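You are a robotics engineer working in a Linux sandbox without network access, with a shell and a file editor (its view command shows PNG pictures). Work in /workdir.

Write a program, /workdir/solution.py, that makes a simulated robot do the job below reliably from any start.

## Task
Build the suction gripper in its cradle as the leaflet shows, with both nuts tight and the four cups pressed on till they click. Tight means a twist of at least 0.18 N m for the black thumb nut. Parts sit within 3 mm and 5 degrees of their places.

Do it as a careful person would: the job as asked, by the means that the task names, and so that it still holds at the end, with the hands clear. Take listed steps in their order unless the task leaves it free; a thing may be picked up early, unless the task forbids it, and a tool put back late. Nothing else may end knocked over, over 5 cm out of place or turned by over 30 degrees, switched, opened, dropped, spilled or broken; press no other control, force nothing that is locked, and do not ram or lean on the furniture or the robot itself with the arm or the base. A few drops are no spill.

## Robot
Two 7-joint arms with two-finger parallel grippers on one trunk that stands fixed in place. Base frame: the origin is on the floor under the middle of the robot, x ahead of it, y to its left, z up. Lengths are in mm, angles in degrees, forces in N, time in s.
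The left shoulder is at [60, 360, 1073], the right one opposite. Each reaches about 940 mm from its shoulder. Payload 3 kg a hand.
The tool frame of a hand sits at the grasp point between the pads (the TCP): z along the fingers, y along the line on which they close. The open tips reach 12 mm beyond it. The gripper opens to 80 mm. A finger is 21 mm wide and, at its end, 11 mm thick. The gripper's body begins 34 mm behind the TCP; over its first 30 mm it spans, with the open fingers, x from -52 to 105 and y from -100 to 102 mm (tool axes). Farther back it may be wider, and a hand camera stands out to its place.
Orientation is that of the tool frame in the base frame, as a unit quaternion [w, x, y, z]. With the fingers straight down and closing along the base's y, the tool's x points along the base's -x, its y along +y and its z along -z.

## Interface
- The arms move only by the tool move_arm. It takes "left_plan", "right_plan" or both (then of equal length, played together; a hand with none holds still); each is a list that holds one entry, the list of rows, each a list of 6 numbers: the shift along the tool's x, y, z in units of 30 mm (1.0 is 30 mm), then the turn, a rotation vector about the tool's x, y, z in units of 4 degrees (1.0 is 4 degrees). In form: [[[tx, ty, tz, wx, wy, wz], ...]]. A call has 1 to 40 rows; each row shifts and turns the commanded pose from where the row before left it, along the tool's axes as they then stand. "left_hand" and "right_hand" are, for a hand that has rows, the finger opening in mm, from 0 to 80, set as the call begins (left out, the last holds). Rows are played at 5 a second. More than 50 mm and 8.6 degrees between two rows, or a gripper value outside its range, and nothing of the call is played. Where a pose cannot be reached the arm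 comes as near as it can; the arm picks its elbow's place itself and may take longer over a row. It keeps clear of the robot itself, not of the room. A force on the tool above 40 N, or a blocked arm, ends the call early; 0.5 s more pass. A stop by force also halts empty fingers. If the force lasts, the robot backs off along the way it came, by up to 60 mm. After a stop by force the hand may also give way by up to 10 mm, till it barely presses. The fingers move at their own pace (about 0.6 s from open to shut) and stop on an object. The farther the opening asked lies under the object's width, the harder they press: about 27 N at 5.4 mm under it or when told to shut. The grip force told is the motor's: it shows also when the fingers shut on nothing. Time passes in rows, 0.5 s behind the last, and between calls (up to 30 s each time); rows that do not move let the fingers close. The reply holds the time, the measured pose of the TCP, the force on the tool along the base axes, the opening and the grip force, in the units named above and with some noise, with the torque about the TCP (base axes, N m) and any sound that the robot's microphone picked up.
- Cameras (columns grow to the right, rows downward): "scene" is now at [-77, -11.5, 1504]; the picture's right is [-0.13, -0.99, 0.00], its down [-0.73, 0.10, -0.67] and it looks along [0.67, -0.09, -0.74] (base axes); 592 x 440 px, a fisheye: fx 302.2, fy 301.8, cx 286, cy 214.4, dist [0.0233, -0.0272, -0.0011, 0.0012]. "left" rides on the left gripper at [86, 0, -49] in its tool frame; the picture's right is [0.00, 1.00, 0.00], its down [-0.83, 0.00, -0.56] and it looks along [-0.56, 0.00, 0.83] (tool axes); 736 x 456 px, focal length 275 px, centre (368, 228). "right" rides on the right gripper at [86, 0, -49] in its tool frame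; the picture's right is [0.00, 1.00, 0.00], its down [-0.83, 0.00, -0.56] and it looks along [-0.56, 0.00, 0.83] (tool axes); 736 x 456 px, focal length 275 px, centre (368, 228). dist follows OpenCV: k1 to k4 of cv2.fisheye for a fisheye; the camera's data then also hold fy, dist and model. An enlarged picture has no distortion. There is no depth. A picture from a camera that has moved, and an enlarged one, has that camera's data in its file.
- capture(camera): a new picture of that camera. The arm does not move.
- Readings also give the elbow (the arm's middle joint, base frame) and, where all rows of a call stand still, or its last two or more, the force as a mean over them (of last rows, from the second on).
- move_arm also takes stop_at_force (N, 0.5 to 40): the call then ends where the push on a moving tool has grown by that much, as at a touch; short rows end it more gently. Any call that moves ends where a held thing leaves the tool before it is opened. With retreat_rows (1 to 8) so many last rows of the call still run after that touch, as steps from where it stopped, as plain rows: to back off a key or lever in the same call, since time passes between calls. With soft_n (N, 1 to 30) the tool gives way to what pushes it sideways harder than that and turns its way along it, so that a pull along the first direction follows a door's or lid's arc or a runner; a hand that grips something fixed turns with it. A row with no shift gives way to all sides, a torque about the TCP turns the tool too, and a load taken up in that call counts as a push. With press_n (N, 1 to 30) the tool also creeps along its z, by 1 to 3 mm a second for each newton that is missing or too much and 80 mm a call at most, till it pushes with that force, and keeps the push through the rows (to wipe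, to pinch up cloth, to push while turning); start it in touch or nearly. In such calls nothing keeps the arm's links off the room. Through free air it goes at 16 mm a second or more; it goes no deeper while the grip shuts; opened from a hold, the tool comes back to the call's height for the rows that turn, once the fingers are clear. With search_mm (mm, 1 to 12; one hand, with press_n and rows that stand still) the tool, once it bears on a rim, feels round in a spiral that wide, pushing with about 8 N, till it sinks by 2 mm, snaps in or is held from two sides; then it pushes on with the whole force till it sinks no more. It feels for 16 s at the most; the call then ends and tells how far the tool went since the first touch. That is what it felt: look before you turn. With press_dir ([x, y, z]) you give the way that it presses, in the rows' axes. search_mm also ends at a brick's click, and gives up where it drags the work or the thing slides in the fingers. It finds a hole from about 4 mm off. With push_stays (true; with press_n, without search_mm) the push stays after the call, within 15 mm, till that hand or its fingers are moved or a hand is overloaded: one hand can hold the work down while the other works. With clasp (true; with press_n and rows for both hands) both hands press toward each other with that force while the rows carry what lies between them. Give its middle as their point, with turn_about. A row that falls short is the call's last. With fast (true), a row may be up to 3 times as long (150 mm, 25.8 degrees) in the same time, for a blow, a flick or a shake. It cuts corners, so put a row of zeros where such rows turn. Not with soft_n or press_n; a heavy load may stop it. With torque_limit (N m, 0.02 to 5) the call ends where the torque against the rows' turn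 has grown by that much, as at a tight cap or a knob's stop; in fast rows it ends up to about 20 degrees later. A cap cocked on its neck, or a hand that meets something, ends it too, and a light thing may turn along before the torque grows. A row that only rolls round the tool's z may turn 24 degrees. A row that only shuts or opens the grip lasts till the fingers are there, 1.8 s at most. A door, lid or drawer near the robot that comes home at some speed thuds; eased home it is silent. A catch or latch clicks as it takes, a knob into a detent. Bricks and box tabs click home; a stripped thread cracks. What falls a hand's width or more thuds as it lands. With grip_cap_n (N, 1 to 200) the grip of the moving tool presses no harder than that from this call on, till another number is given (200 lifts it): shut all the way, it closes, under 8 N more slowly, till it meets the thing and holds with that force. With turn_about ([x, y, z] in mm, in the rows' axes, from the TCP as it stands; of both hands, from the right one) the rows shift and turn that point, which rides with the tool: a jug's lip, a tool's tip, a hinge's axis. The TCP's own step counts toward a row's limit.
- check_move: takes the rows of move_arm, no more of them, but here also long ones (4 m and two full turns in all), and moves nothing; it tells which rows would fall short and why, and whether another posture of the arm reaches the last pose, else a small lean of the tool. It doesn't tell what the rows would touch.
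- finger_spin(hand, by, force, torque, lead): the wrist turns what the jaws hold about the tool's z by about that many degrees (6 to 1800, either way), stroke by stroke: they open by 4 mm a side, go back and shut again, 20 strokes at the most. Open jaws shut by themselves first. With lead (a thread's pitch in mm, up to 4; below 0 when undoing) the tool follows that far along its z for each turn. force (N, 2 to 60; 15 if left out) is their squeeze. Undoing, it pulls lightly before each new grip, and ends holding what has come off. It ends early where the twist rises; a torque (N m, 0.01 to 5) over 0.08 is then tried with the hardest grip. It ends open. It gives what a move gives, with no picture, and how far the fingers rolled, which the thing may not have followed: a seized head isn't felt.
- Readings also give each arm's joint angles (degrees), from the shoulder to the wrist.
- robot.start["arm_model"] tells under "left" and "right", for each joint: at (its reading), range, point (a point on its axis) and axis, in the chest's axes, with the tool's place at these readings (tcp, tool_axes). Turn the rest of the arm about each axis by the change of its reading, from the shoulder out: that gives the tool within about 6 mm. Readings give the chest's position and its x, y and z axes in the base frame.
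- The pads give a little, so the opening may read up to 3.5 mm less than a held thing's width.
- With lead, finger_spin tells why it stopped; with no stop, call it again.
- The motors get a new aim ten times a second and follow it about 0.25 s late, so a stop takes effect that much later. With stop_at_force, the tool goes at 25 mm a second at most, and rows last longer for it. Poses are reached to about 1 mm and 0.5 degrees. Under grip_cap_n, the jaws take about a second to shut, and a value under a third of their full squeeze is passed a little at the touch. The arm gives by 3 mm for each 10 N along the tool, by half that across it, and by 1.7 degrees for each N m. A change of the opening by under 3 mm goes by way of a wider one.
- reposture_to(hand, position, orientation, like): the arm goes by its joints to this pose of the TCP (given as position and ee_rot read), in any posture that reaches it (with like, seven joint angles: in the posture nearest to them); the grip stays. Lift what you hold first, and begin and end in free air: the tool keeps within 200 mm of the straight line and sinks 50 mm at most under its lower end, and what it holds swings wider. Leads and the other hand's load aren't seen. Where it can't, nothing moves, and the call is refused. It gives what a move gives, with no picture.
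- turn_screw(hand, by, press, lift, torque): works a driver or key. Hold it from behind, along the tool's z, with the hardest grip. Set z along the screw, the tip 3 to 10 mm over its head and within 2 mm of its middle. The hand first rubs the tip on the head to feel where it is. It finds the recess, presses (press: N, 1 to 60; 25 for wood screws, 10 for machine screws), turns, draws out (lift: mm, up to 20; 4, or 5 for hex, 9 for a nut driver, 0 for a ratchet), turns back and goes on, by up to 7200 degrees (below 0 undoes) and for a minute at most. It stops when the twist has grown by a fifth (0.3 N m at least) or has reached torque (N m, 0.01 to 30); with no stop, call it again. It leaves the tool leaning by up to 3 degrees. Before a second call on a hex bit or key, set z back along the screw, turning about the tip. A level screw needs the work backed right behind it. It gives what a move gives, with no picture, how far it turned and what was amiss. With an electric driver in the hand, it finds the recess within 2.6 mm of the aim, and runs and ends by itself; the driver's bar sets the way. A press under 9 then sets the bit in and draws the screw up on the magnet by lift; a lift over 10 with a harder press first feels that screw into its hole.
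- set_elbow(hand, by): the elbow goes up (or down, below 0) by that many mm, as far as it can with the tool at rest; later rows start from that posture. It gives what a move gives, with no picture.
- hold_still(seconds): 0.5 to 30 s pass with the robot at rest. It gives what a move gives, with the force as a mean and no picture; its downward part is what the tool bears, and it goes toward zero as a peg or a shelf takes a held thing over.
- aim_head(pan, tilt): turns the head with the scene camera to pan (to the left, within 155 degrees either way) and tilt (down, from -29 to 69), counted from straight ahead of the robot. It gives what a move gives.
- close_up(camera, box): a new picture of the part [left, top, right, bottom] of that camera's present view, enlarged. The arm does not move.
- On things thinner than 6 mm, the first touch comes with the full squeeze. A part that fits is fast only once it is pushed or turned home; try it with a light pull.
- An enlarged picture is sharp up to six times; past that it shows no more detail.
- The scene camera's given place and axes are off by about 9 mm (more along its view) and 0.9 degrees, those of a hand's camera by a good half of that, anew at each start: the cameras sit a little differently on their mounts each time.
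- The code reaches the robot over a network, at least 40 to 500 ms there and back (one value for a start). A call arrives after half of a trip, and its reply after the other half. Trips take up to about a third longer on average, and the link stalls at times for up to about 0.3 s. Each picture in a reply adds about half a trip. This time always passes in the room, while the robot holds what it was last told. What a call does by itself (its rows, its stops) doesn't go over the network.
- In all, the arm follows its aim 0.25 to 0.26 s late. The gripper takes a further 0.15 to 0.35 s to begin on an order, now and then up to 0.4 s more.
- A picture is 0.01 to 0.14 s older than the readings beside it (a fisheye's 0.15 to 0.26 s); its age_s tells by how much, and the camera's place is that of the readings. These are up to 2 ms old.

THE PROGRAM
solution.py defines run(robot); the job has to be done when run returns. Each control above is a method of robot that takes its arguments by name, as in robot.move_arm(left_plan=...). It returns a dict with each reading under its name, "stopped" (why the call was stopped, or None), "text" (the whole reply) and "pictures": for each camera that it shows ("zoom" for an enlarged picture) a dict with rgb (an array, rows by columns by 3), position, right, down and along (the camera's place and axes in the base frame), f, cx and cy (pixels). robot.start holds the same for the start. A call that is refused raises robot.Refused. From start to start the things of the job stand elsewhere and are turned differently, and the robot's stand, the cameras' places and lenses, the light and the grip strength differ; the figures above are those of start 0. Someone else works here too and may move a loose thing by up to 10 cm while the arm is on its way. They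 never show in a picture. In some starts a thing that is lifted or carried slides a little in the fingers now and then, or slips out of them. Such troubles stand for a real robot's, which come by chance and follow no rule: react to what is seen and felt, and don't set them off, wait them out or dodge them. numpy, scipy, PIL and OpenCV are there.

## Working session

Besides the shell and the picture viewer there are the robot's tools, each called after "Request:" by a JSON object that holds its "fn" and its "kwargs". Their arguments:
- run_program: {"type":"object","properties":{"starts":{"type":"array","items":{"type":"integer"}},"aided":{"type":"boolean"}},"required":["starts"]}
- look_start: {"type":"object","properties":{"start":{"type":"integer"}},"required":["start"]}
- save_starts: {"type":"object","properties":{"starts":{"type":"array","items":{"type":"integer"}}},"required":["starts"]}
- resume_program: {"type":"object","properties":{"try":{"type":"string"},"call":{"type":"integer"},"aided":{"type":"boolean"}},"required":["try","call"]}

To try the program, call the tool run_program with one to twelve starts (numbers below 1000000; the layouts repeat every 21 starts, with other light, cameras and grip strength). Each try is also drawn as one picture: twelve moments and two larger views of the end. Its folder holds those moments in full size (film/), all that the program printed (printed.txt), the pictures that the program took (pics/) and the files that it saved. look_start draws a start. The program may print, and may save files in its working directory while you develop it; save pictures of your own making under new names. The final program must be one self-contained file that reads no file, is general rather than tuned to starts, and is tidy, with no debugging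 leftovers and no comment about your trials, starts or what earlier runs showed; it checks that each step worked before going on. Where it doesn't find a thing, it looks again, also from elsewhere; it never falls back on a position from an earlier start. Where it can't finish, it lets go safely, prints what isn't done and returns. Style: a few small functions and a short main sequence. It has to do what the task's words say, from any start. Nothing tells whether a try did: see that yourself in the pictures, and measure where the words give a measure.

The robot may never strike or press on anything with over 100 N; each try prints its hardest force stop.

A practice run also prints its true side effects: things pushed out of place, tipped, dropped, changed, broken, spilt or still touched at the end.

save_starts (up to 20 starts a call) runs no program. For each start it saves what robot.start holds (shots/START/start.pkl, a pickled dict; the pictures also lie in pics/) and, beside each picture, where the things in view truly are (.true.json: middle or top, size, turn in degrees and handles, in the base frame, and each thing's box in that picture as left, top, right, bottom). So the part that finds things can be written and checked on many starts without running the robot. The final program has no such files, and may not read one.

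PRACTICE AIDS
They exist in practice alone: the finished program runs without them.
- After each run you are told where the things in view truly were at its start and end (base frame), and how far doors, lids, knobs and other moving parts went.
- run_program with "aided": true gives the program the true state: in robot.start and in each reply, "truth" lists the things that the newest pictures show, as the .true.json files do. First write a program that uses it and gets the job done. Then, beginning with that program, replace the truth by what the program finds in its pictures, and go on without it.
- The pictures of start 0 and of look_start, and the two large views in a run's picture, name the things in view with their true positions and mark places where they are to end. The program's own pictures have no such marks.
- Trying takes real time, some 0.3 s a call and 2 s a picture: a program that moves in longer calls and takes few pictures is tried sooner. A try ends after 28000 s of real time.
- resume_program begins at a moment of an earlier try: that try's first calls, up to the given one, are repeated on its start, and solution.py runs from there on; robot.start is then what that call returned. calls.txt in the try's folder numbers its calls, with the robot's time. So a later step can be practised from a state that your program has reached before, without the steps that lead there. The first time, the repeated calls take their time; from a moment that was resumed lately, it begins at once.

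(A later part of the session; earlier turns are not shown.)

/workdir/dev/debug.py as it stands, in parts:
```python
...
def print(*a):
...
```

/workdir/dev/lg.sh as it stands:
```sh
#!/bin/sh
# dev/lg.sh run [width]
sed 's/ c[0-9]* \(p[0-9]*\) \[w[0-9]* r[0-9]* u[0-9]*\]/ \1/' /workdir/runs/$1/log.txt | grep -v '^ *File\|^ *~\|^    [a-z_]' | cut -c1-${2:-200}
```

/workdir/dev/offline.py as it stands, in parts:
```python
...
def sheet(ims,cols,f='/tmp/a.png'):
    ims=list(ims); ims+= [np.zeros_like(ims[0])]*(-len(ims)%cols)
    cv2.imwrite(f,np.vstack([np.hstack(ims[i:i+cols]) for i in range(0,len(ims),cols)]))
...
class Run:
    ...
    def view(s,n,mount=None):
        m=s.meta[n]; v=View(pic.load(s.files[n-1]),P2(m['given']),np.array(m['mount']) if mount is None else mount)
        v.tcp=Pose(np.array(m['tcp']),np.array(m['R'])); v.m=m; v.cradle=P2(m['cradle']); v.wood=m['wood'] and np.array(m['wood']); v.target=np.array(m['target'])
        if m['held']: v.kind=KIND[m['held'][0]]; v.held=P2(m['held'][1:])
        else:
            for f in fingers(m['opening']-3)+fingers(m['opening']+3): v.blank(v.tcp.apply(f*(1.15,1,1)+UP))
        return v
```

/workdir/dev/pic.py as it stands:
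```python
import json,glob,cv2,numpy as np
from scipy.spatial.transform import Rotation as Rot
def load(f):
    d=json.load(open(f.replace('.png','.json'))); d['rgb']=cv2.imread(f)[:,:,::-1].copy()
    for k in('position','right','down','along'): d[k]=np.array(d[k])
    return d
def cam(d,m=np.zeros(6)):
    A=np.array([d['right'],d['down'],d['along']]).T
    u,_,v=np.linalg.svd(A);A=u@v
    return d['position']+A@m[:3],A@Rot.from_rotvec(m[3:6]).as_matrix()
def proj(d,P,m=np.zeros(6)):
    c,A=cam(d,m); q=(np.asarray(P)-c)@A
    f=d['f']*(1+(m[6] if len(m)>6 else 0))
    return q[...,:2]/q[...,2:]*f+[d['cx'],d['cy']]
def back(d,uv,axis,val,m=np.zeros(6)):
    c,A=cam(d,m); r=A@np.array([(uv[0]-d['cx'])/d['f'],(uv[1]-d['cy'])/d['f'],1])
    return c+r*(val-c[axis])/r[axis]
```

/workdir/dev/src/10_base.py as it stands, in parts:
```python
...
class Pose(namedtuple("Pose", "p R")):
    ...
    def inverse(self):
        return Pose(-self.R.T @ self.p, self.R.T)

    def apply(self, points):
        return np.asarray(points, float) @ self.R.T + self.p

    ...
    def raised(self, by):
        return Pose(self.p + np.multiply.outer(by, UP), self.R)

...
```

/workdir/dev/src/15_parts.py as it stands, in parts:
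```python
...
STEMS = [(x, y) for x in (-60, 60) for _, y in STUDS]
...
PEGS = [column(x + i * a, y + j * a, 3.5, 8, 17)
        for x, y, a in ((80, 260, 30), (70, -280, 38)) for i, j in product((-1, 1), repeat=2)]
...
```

```bash
cd /workdir && cat > /tmp/t.py <<'E'
exec(open('/workdir/dev/offline.py').read())
ims=[]
for name,ns in (('018_start8',(42,43,44)),('018_start6',(51,52,53))):
    r=Run(name)
    for n in ns:
        im=cv2.imread(r.files[n-1]); ims.append(cv2.resize(im,(613,380)))
        print(name,n,[(t['name'],np.round(t['centre']),t['tilt'],t.get('turn')) for t in r.meta[n]['truth'] if 'bar' in t['name'] or 'beam' in t['name']])
sheet(ims,3)
E
python3 /tmp/t.py; sed -n '88,108p' runs/018_start8/calls.txt; cat runs/018_start8/printed.txt | tail -5
```

```text
018_start8 42 [('cup bar', array([715.,  19., 804.]), 0, None), ('cup bar', array([ 714., -137.,  837.]), 0, None), ('gripper beam', array([714., -59., 775.]), 0, None)]
018_start8 43 [('cup bar', array([714.,  18., 804.]), 0, None), ('cup bar', array([714., -91., 776.]), 180, None), ('gripper beam', array([714., -59., 775.]), 0, None)]
018_start8 44 [('cup bar', array([714.,  18., 804.]), 0, None), ('cup bar', array([714., -91., 776.]), 180, None), ('gripper beam', array([714., -59., 775.]), 0, None)]
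018_start6 51 [('cup bar', array([750., 125., 804.]), 0, None), ('cup bar', array([749., -31., 836.]), 0, None), ('gripper beam', array([749.,  47., 775.]), 0, None)]
018_start6 52 [('cup bar', array([749., 126., 804.]), 0, None), ('cup bar', array([750.,  -7., 803.]), 76, None), ('gripper beam', array([749.,  48., 775.]), 0, None)]
018_start6 53 [('cup bar', array([749., 126., 804.]), 0, None), ('cup bar', array([750.,  -7., 803.]), 76, None), ('gripper beam', array([749.,  48., 775.]), 0, None)]
88 258.6 s close_up
89 263.9 s move_arm
90 264.2 s close_up
91 271.4 s move_arm
92 271.7 s close_up
93 273.6 s move_arm
94 276.4 s move_arm
95 278.1 s move_arm
96 281.7 s move_arm
97 282.0 s close_up
98 285.6 s move_arm
99 287.2 s move_arm
100 288.8 s move_arm
101 292.9 s move_arm
102 295.4 s move_arm
103 297.7 s move_arm
104 304.1 s move_arm
105 304.4 s close_up
106 310.3 s move_arm
107 310.6 s close_up
108 318.0 s move_arm
 460 c183 p80 [w795 r520 u103] Not finished: no cup bar was found within reach.
```

View /tmp/a.png

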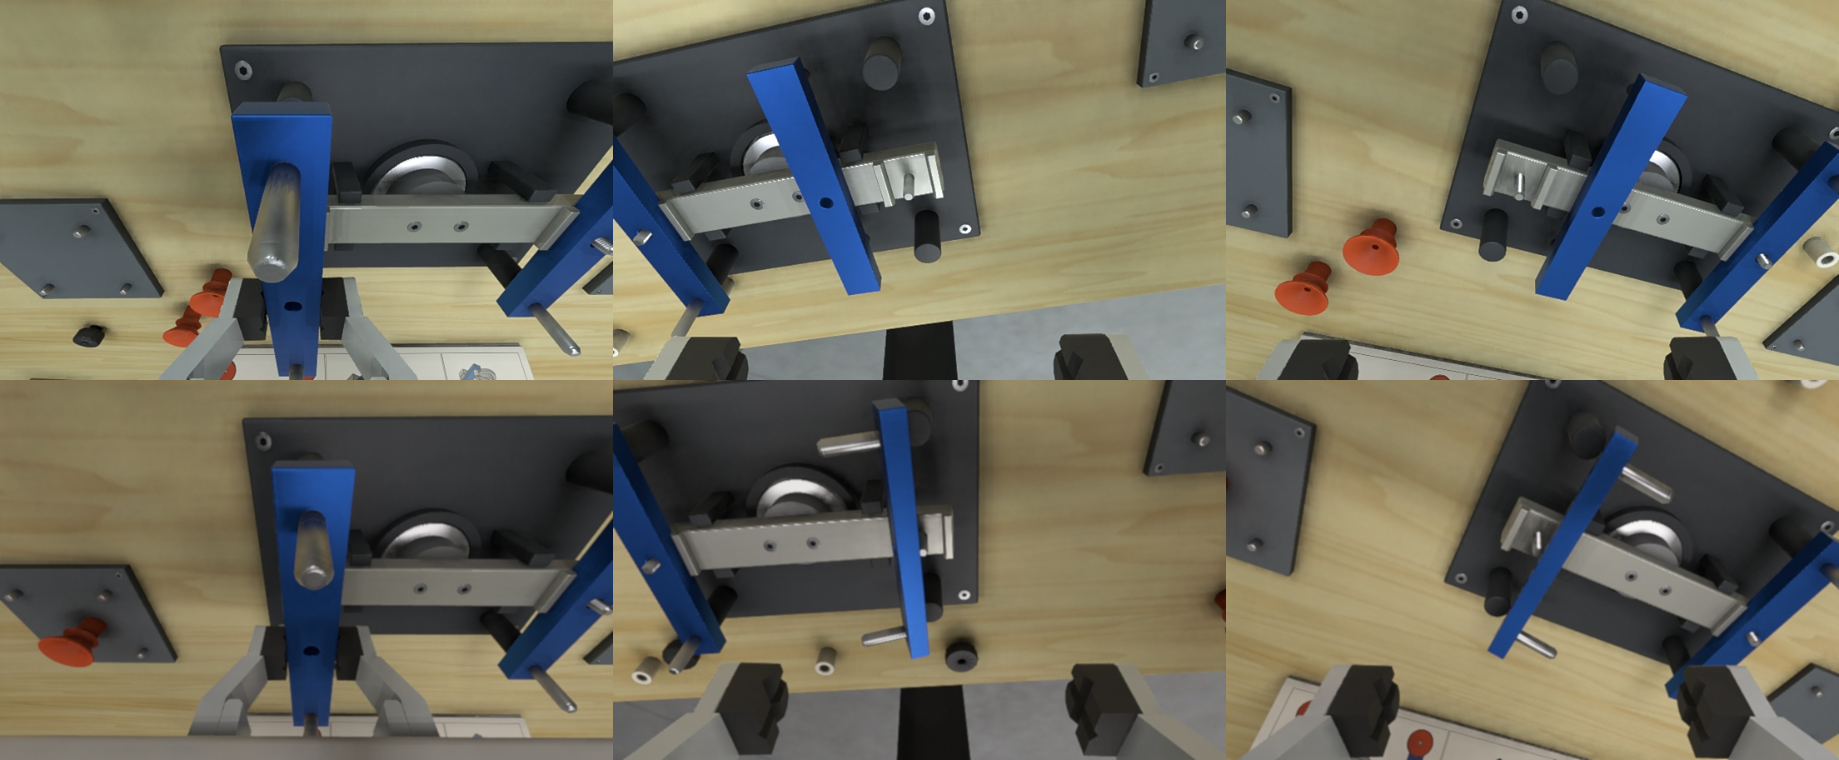

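```bash
cd /workdir && ls runs/018_start0/film; cat > /tmp/t.py <<'E'
exec(open('/workdir/dev/offline.py').read())
r=Run('018_start0')
ims=[]
for n in (31,37,43):
    v=r.view(n); print(n,v.tcp.p,v.tcp.R.round(2).tolist(),v.cradle.p)
    ims.append(cv2.resize(cv2.imread(r.files[n-1]),(613,380)))
for f in sorted(glob.glob('/workdir/runs/018_start0/film/*.png'))[1:4]:
    ims.append(cv2.resize(cv2.imread(f),(613,380)))
sheet(ims,3)
E
python3 /tmp/t.py; grep -n 'bump' runs/018_start*/log.txt | grep -v start0 | cut -c1-160
```

```text
00_0s.png
01_55s.png
02_118s.png
03_186s.png
04_295s.png
05_499s.png
06_709s.png
07_1122s.png
08_1332s.png
09_1609s.png
10_2009s.png
11_2320s.png
31 [844.8 -13.  808. ] [[0.84, 0.26, 0.48], [0.23, -0.97, 0.13], [0.5, 0.0, -0.87]] [ 713.37 -129.54  740.16]
37 [845.2 -13.7 807.5] [[0.84, 0.26, 0.48], [0.22, -0.97, 0.13], [0.5, 0.0, -0.87]] [ 713.37 -129.54  740.16]
43 [843.8 -14.  808. ] [[0.66, 0.5, 0.56], [0.38, -0.87, 0.32], [0.64, 0.01, -0.76]] [ 713.37 -129.54  740.16]
runs/018_start17/log.txt:134:1476 c423 p150 [w2190 r1721 u234] bump [ 0.06  0.47 19.03] [0.30 -0.30 -0.60] [0.01 0.05 -0.02]
runs/018_start17/log.txt:138:1497 c432 p153 [w2218 r1744 u239] bump [ 0.66  0.07 13.53] [1.60 0.30 1.10] [0.07 0.09 -0.07]
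runs/018_start19/log.txt:198:1694 c514 p173 [w2480 r1982 u278] bump [ 2.79  1.98 47.57] [-1.00 -0.80 -0.50] [0.09 -0.05 0.17]
runs/018_start19/log.txt:202:1718 c523 p176 [w2513 r2008 u285] bump [ 3.76 -6.64 41.19] [1.00 -3.10 2.80] [0.35 0.07 -0.04]
runs/018_start19/log.txt:206:1743 c532 p179 [w2548 r2034 u293] bump [-0.07  0.45 41.88] [-1.50 -2.70 3.60] [0.40 0.04 0.14]
runs/018_start5/log.txt:84:1035 c272 p98 [w1631 r1319 u146] bump [-0.07  0.69  5.36] [0.50 0.00 -0.30] [0.00 -0.04 0.00]
```

View /tmp/a.png

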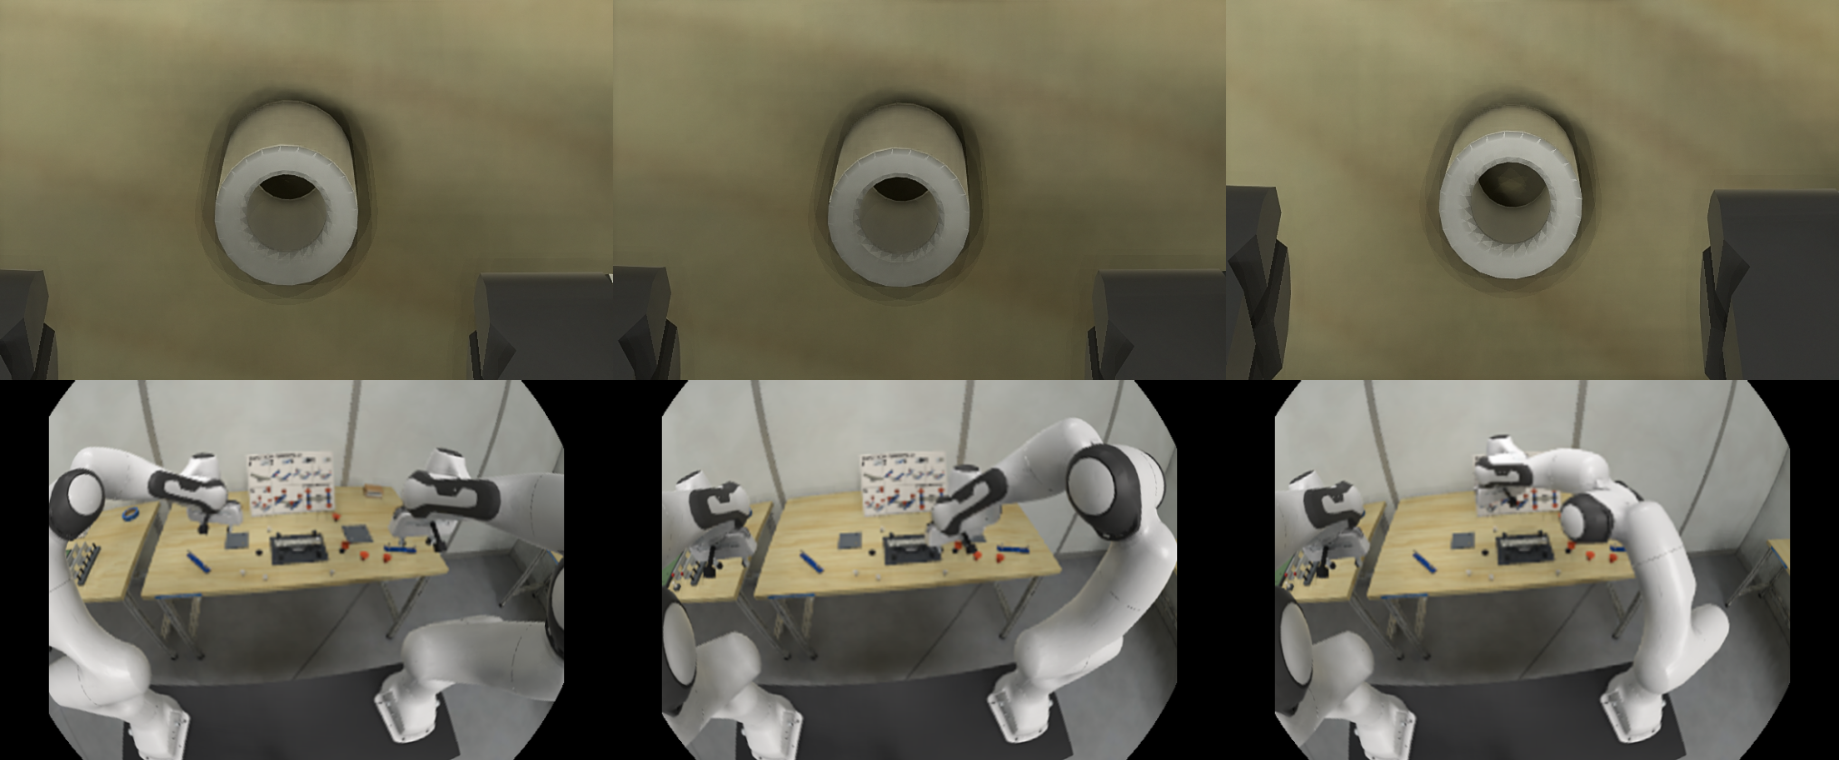

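```bash
cd /workdir && dev/lg.sh 018_start5 200 | sed -n '80,120p'; echo -----; dev/lg.sh 018_start17 170 | sed -n '128,150p'; echo ----; dev/lg.sh 018_start12 260 | tail -12
```

```text
 998 p95 on_pin sleeve 0.77 [59.   78.97 55.83] 0.19 0.26 T:eve 808,56,805 t0
1018 p97 locate sleeve 0.84 4 [903.47 150.61 748.14] 0.54 T:eve 903,151,749 t0
1018 p97 PLAN sleeve left [636. 136.] e91 lean39 roll-121 slack12 open34
1031 p98 unmoved 0.89 [-0.19 -0.01 -0.05] T:eve 903,151,749 t0
1035 p98 bump [-0.07  0.69  5.36] [0.50 0.00 -0.30] [0.00 -0.04 0.00]
1035 p98 Trying again: the hand met something beside the sleeve.
1050 p100 PLAN sleeve left [612. 112.] e106 lean29 roll43 slack2 open34
1073 p101 unmoved 0.76 [-0.05 -0.31  0.06] T:eve 903,151,749 t0
1078 p101 grasp [-0.9   0.3  -0.01] None
1079 p101 shut 14.00 33.10 [-0.50 1.10 -0.50]
1087 p101 set down [612. 112. 740.] [0.71 0.2  0.4 ] 0.00 stopped
1107 p103 locate sleeve 0.90 2 [613.   112.59 749.36] 0.02 T:eve 613,112,749 t0
1107 p103 PLAN sleeve right (60,-78,56) e19 lean0 roll19 slack66 open34
1121 p105 seat 0.85 [ 0.76  0.69 -0.2 ]
1125 p106 unmoved 0.90 [-0.12  0.15  0.26] T:eve 613,112,749 t0
1130 p106 grasp [ 0.72 -0.01  0.3 ] None
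1131 p106 shut 14.90 33.10 [-0.60 -0.50 -0.40]
1134 p106    ! heard: thud
1134 p106    ! stopped in row 12 (right hand): the held thing left the tool; the commanded pose is now the measured one
1134 p106 Trying again: the sleeve has left the fingers.
1171 p112 on_pin sleeve 0.34 [ 60.79 -77.63  56.2 ] 0.02 0.11 T:bar 750,-101,804 t0
1189 p115 locate sleeve 0 0 None None T:eve 688,55,805 t0
1189 p115 RESURVEY [(cup,[705 -363],0.85,1) (cup,[753 -227],0.84,0) (cup,[926 -397],0.83,0) (cup,[895 -198],0.83,0)]
1258 p133 RESURVEY [(cup,[705 -363],0.85,1) (cup,[753 -227],0.84,0) (cup,[926 -397],0.83,0) (cup,[895 -198],0.83,0)]
1361 p154 locate sleeve 0 0 None None T:cup 926,-397,756 t0
1374 p157 locate sleeve 0 0 None None T:eve 690,-101,805 t0
1388 p159 locate sleeve 0.37 1 [809.65 277.55 754.45] 88.49 T:eve 808,56,805 t0
1403 p162 locate sleeve 0 0 None None T:eve 688,55,805 t0
1403 p162 Not finished: no sleeve was found within reach.
-----
1433 p145   felt [ 0.09 -0.4   0.42] [0.80 -0.60 0.10] stopped
1436 p145   press 12 {} [773.4   4.1 842.6] [-4.40 -1.50 12.90]
1449 p147 on_pin cup 0.81 [ 59.   -79.1   73.78] 0.88 0.07 T:cup 773,4,830 t0
1461 p149 locate cup 0.87 2 [849.14 -81.17 755.15] 1.13 T:cup 849,-81,756 t0
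1461 p149 PLAN cup right [ 660. -128.] e51 lean20 roll-79 slack7 open56
1472 p150 unmoved 0.84 [-0.36  0.08 -0.42] T:cup 849,-81,756 t0
1476 p150 bump [ 0.06  0.47 19.03] [0.30 -0.30 -0.60] [0.01 0.05 -0.02]
1476 p150 Trying again: the hand met something beside the cup.
1486 p152 PLAN cup right [ 660. -128.] e52 lean20 roll100 slack7 open56
1494 p153 unmoved 0.90 [0.55 0.14 0.04] T:cup 849,-81,756 t0
1497 p153 bump [ 0.66  0.07 13.53] [1.60 0.30 1.10] [0.07 0.09 -0.07]
1497 p153 Trying again: the hand met something beside the cup.
1510 p155 PLAN cup right [ 660. -104.] e74 lean29 roll-4 slack19 open56
1520 p156 unmoved 0.85 [-0.23 -0.22 -0.5 ] T:cup 849,-81,756 t0
1524 p156 grasp [-0.51  0.18 -1.62] None
1526 p156 shut 36.30 44.10 [-0.60 0.20 0.00]
1533 p156 set down [ 660. -104.  740.] [0.14 0.57 0.1 ] 0.00 stopped
1552 p158 locate cup 0.94 2 [ 660.34 -103.42  755.23] 0.10 T:cup 660,-103,756 t0
1552 p158 PLAN cup left (60,78,74) e12 lean0 roll22 slack37 open56
1566 p160 seat 0.78 [ 0.86 -1.06 -0.03]
1571 p161 unmoved 0.95 [ 0.07  0.35 -0.12] T:cup 660,-103,756 t0
1575 p161 grasp [ 1.14 -0.54 -0.2 ] None
1577 p161 shut 36.30 44.00 [-0.90 0.50 0.50]
----
 894 p81 locate sleeve 0.83 3 [612.38 175.79 748.47] 1.16 T:eve 612,176,749 t0
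 894 p81 PLAN sleeve right (-60,-78,56) e43 lean10 roll90 slack46 open34
 908 p83 seat 0.81 [ 0.65 -0.17 -0.38]
 912 p84 unmoved 0.81 [-0.12  0.11 -0.01] T:eve 612,176,749 t0
 916 p84 grasp [-0.17 -0.41  0.52] None
 917 p84 shut 14.30 26.90 [0.00 0.20 0.60]
 923 p85 load 0.85 [-0.09 -0.15 -0.34 -0.13 -0.76 -0.01] [654.22   4.8  848.72] T:eve 654,5,848 t0
 932 p85   felt [-0.16  0.58 -0.7 ] [0.00 0.30 0.50] stopped
 945 p87 on_pin sleeve 0.75 [-59.74 -77.51  55.04] 0.50 -0.07 T:eve 654,5,805 t0
 945 p87 RESURVEY [(cup,[600 -300],0.79,1) (cup,[884 -123],0.78,1) (cup,[586 -58],0.75,1) (cup,[932 -206],0.70,1) (eve,[786 370],0.61,1)]
1008 p105 RESURVEY [(cup,[600 -300],0.79,1) (cup,[884 -123],0.78,1) (cup,[586 -58],0.75,1) (cup,[932 -206],0.70,1) (eve,[784 367],0.56,0)]
1079 p123 Not finished: no sleeve was found within reach.
```

```bash
cd /workdir && dev/lg.sh 018_start19 170 | sed -n '1,45p'; echo ...; dev/lg.sh 018_start19 170 | sed -n '132,230p'
```

```text
 137 p30 locate cup 0.86 2 [612.15  -4.13 756.07] 0.53 T:cup 612,-4,756 t0
 137 p30 PLAN cup right [ 636. -104.] e1 lean0 roll-32 slack137 open56
 152 p31 unmoved 0.91 [-0.04 -0.53  0.76] T:cup 612,-4,756 t0
 156 p31 grasp [ 1.   -0.79 -1.1 ] None
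 158 p31 shut 36.50 33.70 [0.40 0.20 0.80]
 165 p31 set down [ 636. -104.  740.] [-0.22  0.78 -0.3 ] 0.00 stopped
 183 p33 locate cup 0.87 2 [788.43 -31.84 763.94] 0.28 T:cup 789,-32,764 t0
 183 p33 PLAN cup right [780. -80.] e26 lean9 roll20 slack11 open56
 194 p34 unmoved 0.90 [ 0.3  -0.35  0.71] T:cup 789,-32,764 t0
 198 p34 grasp [-0.24 -0.37  0.59] None
 200 p34 shut 36.50 33.80 [0.00 -0.70 0.10]
 206 p34 set down [780. -80. 740.] [-0.33 -0.2  -0.3 ] 0.00 stopped
 222 p36 locate cup bar 0.80 2 [ 642.   -328.98  759.35] 0.24 T:bar 642,-329,760 t0
 222 p36 PLAN cup bar right (0,-78,44) e20 lean0 roll-70 slack207 open40
 236 p38 seat 0.75 [ 0.23  0.21 -0.07]
 244 p39 unmoved 0.72 [-0.2  -0.32  0.07] T:bar 642,-329,760 t0
 248 p39 grasp [-0.59 -0.11 -0.5 ] None
 249 p39 shut 21.20 33.70 [1.10 -0.30 -0.30]
 253 p40 load 0.70 [-0.06 -0.15 -0.89 -0.02  0.69 -0.26] [713.83   5.23 837.49] T:bar 714,5,837 t1
 259 p40   felt [-0.61  0.69 18.99] [0.50 -0.50 -0.10] stopped
 263 p40   pushed [-0.01  0.29  2.19] [-1.50 -3.00 6.30]
 279 p42 on_pin cup bar 0.74 [ -0.17 -77.14  43.76] 0.37 0.13 T:bar 714,5,804 t0
 299 p44 locate cup bar 0.73 2 [790.3  277.01 760.1 ] 0.43 T:bar 790,277,760 t0
 299 p44 PLAN cup bar left [828. 232.] e3 lean0 roll-34 slack119 open26
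 308 p45 unmoved 0.84 [-0.08  0.07  0.33] T:bar 790,277,760 t0
 313 p45 grasp [ 0.8  -0.46  1.  ] None
 314 p45 shut 7.10 33.60 [0.00 0.80 0.40]
 320 p45 set down [828. 232. 740.] [-0.06  0.24  0.19] 0.00 stopped
 335 p47 locate cup bar 0.76 2 [827.92 232.39 760.48] 0.66 T:bar 828,232,760 t0
 335 p47 PLAN cup bar left (0,78,44) e15 lean0 roll54 slack15 open40
 349 p49 seat 0.84 [-0.3   0.62 -0.09]
 355 p50 unmoved 0.80 [-0.01 -0.07  0.27] T:bar 828,232,760 t0
 359 p50 grasp [ 0.32 -0.49 -0.1 ] None
 361 p50 shut 21.40 33.60 [-0.70 0.60 1.40]
 364 p51 load 0.78 [ 0.68  0.08 -0.6   0.3   0.11  0.01] [712.35 161.99 838.1 ] T:bar 713,162,838 t0
 372 p51   felt [0.75 0.02 2.58] [0.60 -0.20 0.60] stopped
 387 p53 on_pin cup bar 0.74 [-0.48 78.12 44.17] 0.05 -0.06 T:bar 714,161,804 t0
 399 p55 locate thumb nut 0.82 2 [650.76 247.73 747.95] 1.22 T:nut 651,248,748 t0
 399 p55 PLAN thumb nut left (0,78,56) e4 lean0 roll-4 slack190 open45
 413 p57 seat 0.89 [ 0.1  -0.19 -0.13]
 417 p58 unmoved 0.82 [ 0.11  0.17 -0.02] T:nut 651,248,748 t0
 421 p58 grasp [-0.55  0.31  0.6 ] None
 423 p58 shut 26.90 33.80 [0.00 -0.20 0.20]
 426 p59 load 0.84 [-0.21  0.14 -0.42  0.02 -0.71  0.  ] [713.1  161.76 826.12] T:nut 713,161,826 t0
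 431 p59   felt [0.54 0.43 6.4 ] [0.60 -0.40 -0.10] stopped
...
1304 p125 on_pin cup 0.87 [ 60.2  -79.2   74.38] 0.12 0.07 T:cup 774,3,830 t0
1315 p127 locate cup 0.92 2 [ 900.54 -120.33  755.88] 0.15 T:cup 901,-120,756 t0
1315 p127 PLAN cup right [ 660. -128.] e92 lean40 roll134 slack12 open56
1322 p128 unmoved 0.94 [-0.35  0.27  0.55] T:cup 901,-120,756 t0
1326 p128 grasp [-0.17  0.29  0.83] None
1328 p128 shut 36.50 34.20 [-0.50 -0.70 -0.40]
1334 p128    ! stopped in row 29 (right hand): the force on the tool passed its limit at 40 N (the readings are from after the stop); the commanded pose is now the measur
1334 p128 Trying again: the right arm was stopped in row 29 (right hand): the force on the tool passed its limit at 40 N (the readings are from after the stop); the comma
1338 p128 set down [ 660. -128.  740.] [ 2.93 -1.19 21.99] 0.00 stopped
1359 p131 locate cup 0 0 None None T:cup 668,-110,753 t70
1359 p131 Trying again: the cup is not where it was.
1391 p135 locate cup 0.73 2 [ 667.97 -110.15  753.27] 70.18 T:cup 668,-110,753 t70
1391 p135 PLAN cup right [ 636. -104.] e71 lean30 roll7 slack55 open56
1403 p135    ! stopped in row 20 (right hand): the force on the tool passed its limit at 40 N (the readings are from after the stop); the commanded pose is now the measur
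1403 p135 Trying again: the right arm was stopped in row 20 (right hand): the force on the tool passed its limit at 40 N (the readings are from after the stop); the comma
1413 p137 PLAN cup right [ 636. -104.] e71 lean30 roll7 slack55 open56
1423 p138 unmoved 0.75 [0.34 0.31 0.16] T:cup 668,-110,753 t70
1425 p138    ! stopped in row 5 (right hand): the force on the tool passed its limit at 43 N (the readings are from after the stop); the commanded pose is now the measure
1425 p138 Trying again: the right arm was stopped in row 5 (right hand): the force on the tool passed its limit at 43 N (the readings are from after the stop); the comman
1435 p140 PLAN cup right [ 636. -104.] e71 lean30 roll7 slack55 open56
1444 p140    ! stopped in row 19 (right hand): the force on the tool passed its limit at 40 N (the readings are from after the stop); the commanded pose is now the measur
1444 p140 Trying again: the right arm was stopped in row 19 (right hand): the force on the tool passed its limit at 40 N (the readings are from after the stop); the comma
1454 p142 PLAN cup right [ 636. -104.] e71 lean30 roll7 slack55 open56
1464 p143 unmoved 0.76 [0.43 0.28 0.09] T:cup 668,-110,753 t70
1465 p143    ! stopped in row 4 (right hand): the force on the tool passed its limit at 42 N (the readings are from after the stop); the commanded pose is now the measure
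1465 p143 Trying again: the right arm was stopped in row 4 (right hand): the force on the tool passed its limit at 42 N (the readings are from after the stop); the comman
1476 p145 PLAN cup right [ 636. -104.] e71 lean30 roll7 slack55 open56
1485 p145    ! stopped in row 20 (right hand): the force on the tool passed its limit at 40 N (the readings are from after the stop); the commanded pose is now the measur
1485 p145 Trying again: the right arm was stopped in row 20 (right hand): the force on the tool passed its limit at 40 N (the readings are from after the stop); the comma
1495 p147 PLAN cup right [ 636. -104.] e71 lean30 roll7 slack55 open56
1504 p147    ! stopped in row 20 (right hand): the force on the tool passed its limit at 40 N (the readings are from after the stop); the commanded pose is now the measur
1504 p147 Trying again: the right arm was stopped in row 20 (right hand): the force on the tool passed its limit at 40 N (the readings are from after the stop); the comma
1514 p149 PLAN cup right [ 636. -104.] e71 lean30 roll7 slack55 open56
1522 p149    ! stopped in row 19 (right hand): the force on the tool passed its limit at 40 N (the readings are from after the stop); the commanded pose is now the measur
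1522 p149 Trying again: the right arm was stopped in row 19 (right hand): the force on the tool passed its limit at 40 N (the readings are from after the stop); the comma
1533 p151 PLAN cup right [ 636. -104.] e71 lean30 roll7 slack55 open56
1542 p152 unmoved 0.76 [0.37 0.2  0.13] T:cup 668,-110,753 t70
1543 p152    ! stopped in row 4 (right hand): the force on the tool passed its limit at 40 N (the readings are from after the stop); the commanded pose is now the measure
1543 p152 Trying again: the right arm was stopped in row 4 (right hand): the force on the tool passed its limit at 40 N (the readings are from after the stop); the comman
1554 p154 PLAN cup right [ 636. -104.] e71 lean30 roll7 slack55 open56
1562 p155 unmoved 0.75 [0.28 0.33 0.15] T:cup 668,-110,753 t70
1564 p155    ! stopped in row 5 (right hand): the force on the tool passed its limit at 43 N (the readings are from after the stop); the commanded pose is now the measure
1564 p155 Trying again: the right arm was stopped in row 5 (right hand): the force on the tool passed its limit at 43 N (the readings are from after the stop); the comman
1574 p157 PLAN cup right [ 636. -104.] e71 lean30 roll7 slack55 open56
1584 p158 unmoved 0.75 [0.13 0.4  0.17] T:cup 668,-110,753 t70
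1585 p158    ! stopped in row 4 (right hand): the force on the tool passed its limit at 45 N (the readings are from after the stop); the commanded pose is now the measure
1585 p158 Trying again: the right arm was stopped in row 4 (right hand): the force on the tool passed its limit at 45 N (the readings are from after the stop); the comman
1596 p160 PLAN cup right [ 636. -104.] e71 lean30 roll7 slack55 open56
1605 p161 unmoved 0.75 [0.55 0.24 0.17] T:cup 668,-110,753 t70
1606 p161    ! stopped in row 4 (right hand): the force on the tool passed its limit at 46 N (the readings are from after the stop); the commanded pose is now the measure
1606 p161 Trying again: the right arm was stopped in row 4 (right hand): the force on the tool passed its limit at 46 N (the readings are from after the stop); the comman
1617 p163 PLAN cup right [ 636. -104.] e71 lean30 roll7 slack55 open56
1625 p164 unmoved 0.75 [0.51 0.27 0.16] T:cup 668,-110,753 t70
1627 p164    ! stopped in row 4 (right hand): the force on the tool passed its limit at 44 N (the readings are from after the stop); the commanded pose is now the measure
1627 p164 Trying again: the right arm was stopped in row 4 (right hand): the force on the tool passed its limit at 44 N (the readings are from after the stop); the comman
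1638 p166 PLAN cup right [ 636. -104.] e71 lean30 roll7 slack55 open56
1648 p167 unmoved 0.74 [0.32 0.2  0.17] T:cup 668,-110,753 t70
1649 p167    ! stopped in row 4 (right hand): the force on the tool passed its limit at 44 N (the readings are from after the stop); the commanded pose is now the measure
1649 p167 Trying again: the right arm was stopped in row 4 (right hand): the force on the tool passed its limit at 44 N (the readings are from after the stop); the comman
1660 p169 PLAN cup right [ 636. -104.] e71 lean30 roll7 slack55 open56
1669 p170 unmoved 0.75 [0.35 0.34 0.19] T:cup 668,-110,753 t70
1671 p170    ! stopped in row 4 (right hand): the force on the tool passed its limit at 48 N (the readings are from after the stop); the commanded pose is now the measure
1671 p170 Trying again: the right arm was stopped in row 4 (right hand): the force on the tool passed its limit at 48 N (the readings are from after the stop); the comman
1681 p172 PLAN cup right [ 636. -104.] e71 lean30 roll7 slack55 open56
1691 p173 unmoved 0.74 [0.3  0.16 0.13] T:cup 668,-110,753 t70
1694 p173    ! stopped in row 2 (right hand): the force on the tool passed its limit at 48 N (the readings are from after the stop); the commanded pose is now the measure
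1694 p173 bump [ 2.79  1.98 47.57] [-1.00 -0.80 -0.50] [0.09 -0.05 0.17]
1694 p173 Trying again: the hand met something beside the cup.
1704 p175 PLAN cup right [ 660. -104.] e111 lean41 roll17 slack7 open56
1715 p176 unmoved 0.77 [ 0.3   0.32 -0.  ] T:cup 668,-110,753 t70
1718 p176 bump [ 3.76 -6.64 41.19] [1.00 -3.10 2.80] [0.35 0.07 -0.04]
1718 p176 Trying again: the hand met something beside the cup.
1729 p178 PLAN cup right [ 636. -104.] e128 lean24 roll0 slack110 open56
1741 p179 unmoved 0.71 [0.05 0.21 0.19] T:cup 668,-110,753 t70
1743 p179 bump [-0.07  0.45 41.88] [-1.50 -2.70 3.60] [0.40 0.04 0.14]
1743 p179 Trying again: the hand met something beside the cup.
1754 p181 PLAN cup right [ 636. -104.] e162 lean16 roll14 slack68 open56
1767 p182 unmoved 0.78 [ 0.67 -0.24  0.06] T:cup 668,-110,753 t70
1771 p182 grasp [-0.78  0.46  0.62] None
1773 p182 shut 36.00 33.60 [0.50 -0.60 0.00]
1780 p182 set down [ 636. -104.  740.] [0.75 0.01 1.53] 20.00 stopped
1800 p184 locate cup 0.92 2 [ 637.82 -109.85  755.83] 0.24 T:cup 638,-110,756 t0
1800 p184 PLAN cup left (60,78,74) e13 lean0 roll24 slack50 open56
1813 p186 seat 0.81 [0.02 0.29 0.03]
1818 p187 unmoved 0.93 [-0.08  0.36  0.44] T:cup 638,-110,756 t0
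1822 p187 grasp [-1.71  0.26 -0.6 ] None
1824 p187 shut 36.30 33.80 [0.60 -0.60 0.20]
1828 p188 load 0.88 [ 0.14 -0.04 -0.88  0.28 -0.67 -0.  ] [773.79 160.4  855.53] T:cup 774,160,855 t0
1835 p188    ! heard: snap
1835 p188   felt [0.06 0.26 1.08] [-1.60 0.60 -0.60] stopped
1837 p188   press 12 {} [774.9 159.3 841.6] [-7.10 2.20 11.20]
1851 p190 on_pin cup 0.90 [59.85 78.33 74.41] 0.04 -0.12 T:cup 774,161,830 t0
1851 p190 The suction gripper is built.
```

```bash
cd /workdir && grep -n -B6 -A6 'left the fingers\|lies badly' runs/01[78]_start*/log.txt | sed 's/ c[0-9]* \(p[0-9]*\) \[w[0-9]* r[0-9]* u[0-9]*\]/ \1/; s/runs.//; s/.log.txt//' | grep -v 'unmoved\|seat 0\|grasp ' | cut -c1-170
```

```text
017_start3-8- 224 p37 PLAN cup bar right ((0,-78,44),None,12,0,-59,170)
017_start3-12- 249 p40 shut 21.30 40.20 [0.80 -0.70 1.60]
017_start3-13- 252 p40    ! stopped in row 8 (right hand): the held thing left the tool; the commanded pose is now the measured one
017_start3:14: 252 p40 Trying again: the cup bar has left the fingers.
017_start3-15- 311 p46 on_pin cup bar 0.21 [  0.31 -78.7   43.58] 0.13 -0.44 T:eam 714,12,775 t0
017_start3-16- 555 p82 Not finished: no cup bar was found within reach.
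--
017_start6-7- 217 p34 PLAN cup bar left ((0,78,44),None,10,0,10,178)
017_start6-11- 243 p37 shut 21.40 19.70 [0.00 0.00 -0.50]
017_start6-12- 246 p37    ! stopped in row 12 (left hand): the held thing left the tool; the commanded pose is now the measured one
017_start6:13: 246 p37 Trying again: the cup bar has left the fingers.
017_start6-14- 306 p43 on_pin cup bar 0.22 [-1.86 78.65 44.64] 0.39 0.33 T:eam 749,47,775 t0
017_start6-15- 318 p45 locate cup bar 0.77 2 [685.96 214.38 759.51] 0.47 T:bar 686,215,760 t0
017_start6-16- 318 p45 PLAN cup bar left ((0,78,44),None,9,0,25,150)
017_start6-20- 344 p48 shut 21.30 20.20 [0.10 0.40 -1.00]
017_start6-21- 347 p48    ! stopped in row 7 (left hand): the held thing left the tool; the commanded pose is now the measured one
017_start6:22: 347 p48 Trying again: the cup bar has left the fingers.
017_start6-23- 401 p54 on_pin cup bar 0.21 [ 0.03 78.52 44.46] 0.52 0.03 T:eam 749,47,775 t0
017_start6-24- 412 p56 locate cup bar 0.78 2 [684.59 213.35 759.73] 0.55 T:bar 684,214,760 t0
017_start6-25- 412 p56 PLAN cup bar left ((0,78,44),None,9,0,26,151)
--
017_start7-3- 193 p30 PLAN cup bar left ((0,78,44),None,14,0,-37,140)
017_start7-7- 218 p33 shut 21.40 21.90 [-0.60 -0.40 -0.20]
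017_start7-8- 221 p33    ! stopped in row 8 (left hand): the held thing left the tool; the commanded pose is now the measured one
017_start7:9: 221 p33 Trying again: the cup bar has left the fingers.
017_start7-10- 278 p39 on_pin cup bar 0.19 [-0.78 78.62 43.81] 0.34 -0.40 T:eam 714,-129,775 t0
017_start7-11- 291 p41 locate cup bar 0.70 2 [669.78 146.04 759.49] 0.22 T:bar 670,146,760 t0
017_start7-12- 291 p41 PLAN cup bar left ((0,78,44),None,14,0,-41,146)
--
017_start7-38- 489 p60 shut 26.80 21.80 [-0.60 -0.20 0.30]
017_start7-39- 492 p61 load 0.73 [ 1.18 -0.01 -2.55 -0.02  3.57 -0.  ] [712.72 -50.49 827.24] T:nut 713,-51,826 t0
017_start7-40- 492 p61 Trying again: the thumb nut did not go onto its pin.
017_start7-41- 492 p61 Trying again: no place to put the thumb nut down.
017_start7-42- 492 p61 Trying again: no place to put the thumb nut down.
017_start7-43- 492 p61 Trying again: no place to put the thumb nut down.
017_start7:44: 499 p61 Trying again: the thumb nut has left the fingers.
017_start7-45- 566 p67 locate thumb nut 0.64 2 [ 650.23 -412.03  747.96] 0.90 T:nut 650,-412,748 t0
017_start7-46- 566 p67 PLAN thumb nut right ((0,-78,56),None,9,0,5,199)
017_start7-50- 593 p70 shut 26.70 22.10 [-0.40 0.30 -0.40]
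--
018_start10-66- 884 p81 shut 14.20 33.00 [0.50 0.50 0.00]
018_start10-67- 888 p81    ! heard: thud
018_start10-68- 888 p81    ! stopped in row 15 (left hand): the held thing left the tool; the commanded pose is now the measured one
018_start10:69: 888 p81 Trying again: the sleeve has left the fingers.
018_start10-70- 926 p87 on_pin sleeve 0.34 [-61.48 -76.92  60.58] 0.05 0.08 T:nut 714,-66,804 t0
018_start10-71- 938 p89 locate sleeve 0.84 4 [924.48 286.93 748.65] 0.35 T:eve 925,287,749 t0
018_start10-72- 938 p89 PLAN sleeve left [804. 400.] e90 lean29 roll-130 slack4 open34
018_start10-75- 949 p90 shut 13.70 32.30 [0.40 0.00 0.60]
--
018_start5-11- 218 p38 PLAN cup bar left (0,78,44) e12 lean0 roll39 slack171 open40
018_start5-15- 243 p41 shut 21.20 32.80 [0.60 -0.20 0.10]
018_start5-16- 246 p41    ! stopped in row 8 (left hand): the held thing left the tool; the commanded pose is now the measured one
018_start5:17: 246 p41 Trying again: the cup bar has left the fingers.
018_start5-18- 277 p47 on_pin cup bar 0.19 [-0.43 79.32 44.21] 0.30 0.14 T:eam 749,-23,775 t0
018_start5-19- 289 p49 locate cup bar 0.74 2 [660.87 200.33 758.26] 0.93 T:bar 661,200,760 t0
018_start5-20- 289 p49 PLAN cup bar left (0,78,44) e12 lean0 roll43 slack169 open40
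--
018_start5-96-1131 p106 shut 14.90 33.10 [-0.60 -0.50 -0.40]
018_start5-97-1134 p106    ! heard: thud
018_start5-98-1134 p106    ! stopped in row 12 (right hand): the held thing left the tool; the commanded pose is now the measured one
018_start5:99:1134 p106 Trying again: the sleeve has left the fingers.
018_start5-100-1171 p112 on_pin sleeve 0.34 [ 60.79 -77.63  56.2 ] 0.02 0.11 T:bar 750,-101,804 t0
018_start5-101-1189 p115 locate sleeve 0 0 None None T:eve 688,55,805 t0
018_start5-102-1189 p115 RESURVEY [(cup,[705 -363],0.85,1) (cup,[753 -227],0.84,0) (cup,[926 -397],0.83,0) (cup,[895 -198],0.83,0)]
018_start5-103-1258 p133 RESURVEY [(cup,[705 -363],0.85,1) (cup,[753 -227],0.84,0) (cup,[926 -397],0.83,0) (cup,[895 -198],0.83,0)]
018_start5-104-1361 p154 locate sleeve 0 0 None None T:cup 926,-397,756 t0
018_start5-105-1374 p157 locate sleeve 0 0 None None T:eve 690,-101,805 t0
--
018_start7-104-1262 p114 PLAN cup right (-60,-78,74) e11 lean0 roll-1 slack215 open56
018_start7-108-1289 p117 shut 36.50 21.90 [0.80 -0.70 0.30]
018_start7-109-1292 p117    ! stopped in row 13 (right hand): the held thing left the tool; the commanded pose is now the measured one
018_start7:110:1292 p117 Trying again: the cup has left the fingers.
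018_start7-111-1330 p123 on_pin cup 0.24 [-60.67 -77.96  74.33] 0.06 -0.25 T:eve 653,-208,805 t0
018_start7-112-1344 p125 locate cup 0.88 2 [ 921.75 -493.3   754.49] 0.27 T:cup 921,-493,756 t0
018_start7-113-1344 p125 PLAN cup right [ 804. -560.] e87 lean40 roll-21 slack9 open56
018_start7-116-1361 p126 shut 36.90 21.70 [0.40 -0.70 0.50]
```

```bash
cd /workdir && grep -h ' load ' runs/018_start*/log.txt | sed 's/.* load //' | awk '{print}' | python3 -c "
import sys,re,numpy as np
rows=[[float(x) for x in re.findall(r'-?\d+\.?\d*',l)[:7]] for l in sys.stdin]
a=np.array(rows); print(len(a)); np.set_printoptions(precision=2,suppress=True)
print(a[(np.abs(a[:,1:4]).max(1)>1.5)|(np.abs(a[:,4:]).max(1)>3)|(a[:,0]<0.55)])
"; cat runs/018_start5/printed.txt | tail -3; python3 - <<'E'
import pickle
s=pickle.load(open('/workdir/shots/0/start.pkl','rb'))
print(s['arm_model']['right']); print(s['right_joint angles'], s['right_position'])
E
```

```text
102
[[ 0.85  0.06  0.36  2.17 -0.1  -0.43 -0.  ]
 [ 0.65  0.48 -0.39  6.38 -0.01  0.05 -0.14]
 [ 0.8   0.02 -0.01  2.86 -0.07 -0.53  0.  ]]
1403 c420 p162 [w2166 r1723 u234] Not finished: no sleeve was found within reach.
{'at': [5.64, -28.33, 4.91, 142.04, 2.54, 66.25, 8.95], 'range': [[-164.0, 164.0], [-99.0, 99.0], [-164.0, 164.0], [6.0, 174.0], [-164.0, 164.0], [-33.0, 179.0], [-209.0, 119.0]], 'point': [[60.0, -360.0, 0.0], [60.0, -360.0, 0.0], [-89.2, -374.7, 278.1], [-17.9, -360.6, 317.2], [361.5, -297.2, 237.8], [361.5, -297.2, 237.8], [448.4, -283.5, 130.7]], 'axis': [[0.0, 0.0, 1.0], [-0.0983, 0.9952, 0.0], [-0.4723, -0.0467, 0.8802], [-0.173, 0.9841, -0.0406], [0.904, 0.1423, -0.4031], [-0.1555, 0.9878, -0.0001], [-0.0003, -0.0001, -1.0]], 'slides': [False, False, False, False, False, False, False], 'tcp': [448.3, -283.5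, 30.7], 'tool_axes': [[-1.0, 0.0001, 0.0003], [0.0001, 1.0, -0.0001], [-0.0003, -0.0001, -1.0]]}
[5.6, -28.3, 4.9, 142.0, 2.5, 66.2, 8.9] [448.4, -283.5, 1103.6]
```

```bash
cd /workdir
cp -r dev/src dev/src_018; cat dev/plantest.py; cat > /tmp/t.py <<'E'
exec(open('/workdir/dev/offline.py').read())
for name,n,dz in (('018_start5',98,5.36),('018_start17',150,19),('018_start17',153,13.5),('018_start19',173,47.6),('018_start19',179,41.9),('018_start19',176,41.2)):
    r=Run(name); v=r.view(n); tool=v.tcp.raised(-50+dz); c=v.cradle
    print(name,n,tool.p,c.p,'z',tool.R[:,2],'x',tool.R[:,0])
    things=[('peg',c.apply(h[12:].mean(0))) for h in PEGS]+[('stem',c.apply((x,y,105))) for x,y in STEMS]+[('post',c.apply((x,y,44))) for x,y in STEMS]
    for nm,p in things:
        q=tool.inverse().apply(p)
        if abs(q[0])<150 and abs(q[1])<140 : print('   ',nm,p,q)
E
python3 /tmp/t.py
```

```text
exec(open('/workdir/dev/offline.py').read())
class Rob: pass
def layout(s):
    T={}
    for f in glob.glob(f'/workdir/shots/{s}/pics/*.true.json'):
        for t in json.load(open(f))['things']: T[(t['name'],tuple(t['centre']))]=t
    return list(T.values())
def setup(s,lying=None):
    r=Rob(); r.start=pickle.load(open(f'/workdir/shots/{s}/start.pkl','rb'))
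    T=layout(s); b=Bench()
    beam=[t for t in T if 'beam' in t['name']]
    c=beam[0]['centre'] if beam else {0:(714,-129),18:(749,47)}[s]
    b.cradle=pose(c[0],c[1],TABLE)
    l=b.cradle.inverse().apply(b.SPOTS); x,y=l[...,0],l[...,1]
    b.bare=(b.SPOTS[...,0]>520)&(abs(y)<650)&(x<450)&~((abs(x)<88)&(abs(y)<119))&~((x>260)&(abs(y)<220))&~((abs(x-85)<52)&(abs(y-260)<52))&~((abs(x-72)<64)&(abs(y+285)<64))
    for t in T:
        n=t['name'].split()[-1]
        if n in KN:
            k=KN[n]; tl=t['tilt'] if t['tilt']>15 else 0
            R=turn('z',t['yaw']+90*(k is BAR) if lying is None or not tl else lying)@turn('x',tl)
            b.loose.append(Part(k,k.resting(R,*t['centre'][:2],748 if t['foot_top_z'][0]>745 else 740)))
    hands=[Hand(r,b,n) for n in('left','right')]
    for h in hands: h.cradle=b.cradle
    return b,hands
def lean(R): return tilt(-R[:,2])
def sim(s,lying=None,shake=None):
    b,hands=setup(s,lying); out=[]; t0=time.time()
    import os
    f=f'/tmp/bench_017_start{s}.pkl'
    if os.path.exists(f): b.bare=pickle.load(open(f,'rb'))[2]
    if shake: shake(b)
    for k in KINDS:
        seats=list(k.seats); n=0
        while seats and n<12:
            n+=1
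            p=best_plan(hands,k,seats)
            if not p: out.append(f'NOPLAN {k.name} {[((q.middle-b.cradle.p).round(),round(q.tilt)) for q in b.loose if q.kind is k]}'); break
            g=b.ground(but=p.part); b.loose.remove(p.part); c=p.part.kind.name.split()[-1][0]+p.hand.name[0].upper()+'%.0f'%lean(p.hold.tool.R)+'!'*(p.hold.opening<p.hold.width+GAP)
            if p.seat:
                seats.remove(p.seat); b.mounted.append(Part(k,b.cradle@pose(*p.seat))); out.append(c)
            else:
                e,t=onto_spot(p.hand,p.hold,p.spot,g); up=tilt(t.R[:,2])<45
                b.loose.append(Part(p.part.kind,pose(*p.spot,bearing(t.R[:,0])) if up else t))
                out.append(f'[{c}w{p.hold.width} s{p.hand.slack(*p.hold.tool):.0f} {p.part.middle[0]:.0f},{p.part.middle[1]:.0f}>{lean((t@p.hold.held.inverse()).R):.0f}/{tilt(t.R[:,2]):.0f} @{p.spot[0]:.0f},{p.spot[1]:.0f}]')
        if n==12: out.append('LOOP')
    print(s,'%.0fs'%(time.time()-t0),' '.join(out),flush=True)
if __name__=='__main__':
    for s in map(int,sys.argv[1:]): sim(s)
018_start5 98 [904.3  150.6  762.56] [749.37 -23.33 739.4 ] z [ 0.64 -0.01 -0.76] x [0.76 0.   0.64]
    peg [798.33 206.89 756.4 ] [-84.94 -55.84 -64.05]
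    peg [798.06 266.89 756.4 ] [ -85.09 -115.84  -64.72]
    peg [858.33 207.17 756.4 ] [-39.06 -56.39 -25.38]
    peg [858.06 267.17 756.4 ] [ -39.22 -116.39  -26.05]
    stem [689.02  54.4  844.4 ] [-111.92   97.75 -200.54]
    stem [809.02  54.94 844.4 ] [ -20.18   96.65 -123.2 ]
    post [809.02  54.94 783.4 ] [-59.49  96.24 -76.56]
018_start17 150 [849.2 -81.8 789.7] [713.86  82.63 739.78] z [ 0.33 -0.09 -0.94] x [-0.91  0.24 -0.35]
    peg [ 746.16 -159.33  756.78] [  85.88 -101.6     3.64]
    peg [ 822.16 -159.23  756.78] [ 17.03 -81.74  28.98]
    stem [773.96   4.71 844.78] [ 70.19  63.85 -84.71]
    post [773.96   4.71 783.78] [ 91.29  63.97 -27.47]
018_start17 153 [850.1 -80.5 782.3] [713.86  82.63 739.78] z [ 0.33 -0.09 -0.94] x [ 0.91 -0.24  0.34]
    peg [ 746.16 -159.33  756.78] [-84.13 102.84  -3.91]
    peg [ 822.16 -159.23  756.78] [-15.16  83.33  21.37]
    stem [773.96   4.71 844.78] [-68.19 -63.12 -91.26]
    post [773.96   4.71 783.78] [-89.13 -62.94 -33.96]
018_start19 173 [670.7 -96.  811.5] [713.43  82.65 740.1 ] z [-0.12 -0.46 -0.88] x [-0.2  -0.86  0.48]
    peg [ 745.82 -235.31  757.1 ] [  78.21 -105.69  103.55]
    peg [ 745.73 -159.31  757.1 ] [ 13.21 -88.05  68.33]
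    stem [653.53   4.58 845.1 ] [-66.56  40.2  -74.12]
    stem [773.53   4.73 845.1 ] [-90.58 -76.52 -88.25]
    post [653.53   4.58 784.1 ] [-95.72  39.71 -20.54]
    post [773.53   4.73 784.1 ] [-119.74  -77.01  -34.68]
018_start19 179 [670.9 -96.2 809.1] [713.43  82.65 740.1 ] z [ 0.11 -0.4  -0.91] x [-0.39 -0.86  0.33]
    peg [ 745.82 -235.31  757.1 ] [ 73.78 -99.87 110.69]
    peg [ 745.73 -159.31  757.1 ] [  8.33 -75.62  80.62]
    stem [653.53   4.58 845.1 ] [-68.32  39.   -74.6 ]
    stem [773.53   4.73 845.1 ] [-115.03  -70.75  -61.45]
    post [653.53   4.58 784.1 ] [-88.26  54.15 -18.98]
    post [773.53   4.73 784.1 ] [-134.98  -55.6    -5.83]
018_start19 176 [671.1 -99.8 808.4] [713.43  82.65 740.1 ] z [-0.28 -0.6  -0.75] x [ 0.04 -0.79  0.62]
    peg [ 745.82 -235.31  757.1 ] [  77.82 -103.5    99.05]
    peg [ 745.73 -159.31  757.1 ] [ 17.95 -92.48  53.55]
    stem [653.53   4.58 845.1 ] [-60.27  40.65 -85.24]
    stem [773.53   4.73 845.1 ] [ -56.16  -74.57 -118.53]
    post [653.53   4.58 784.1 ] [-97.79  26.06 -39.4 ]
    post [773.53   4.73 784.1 ] [-93.67 -89.15 -72.7 ]
```

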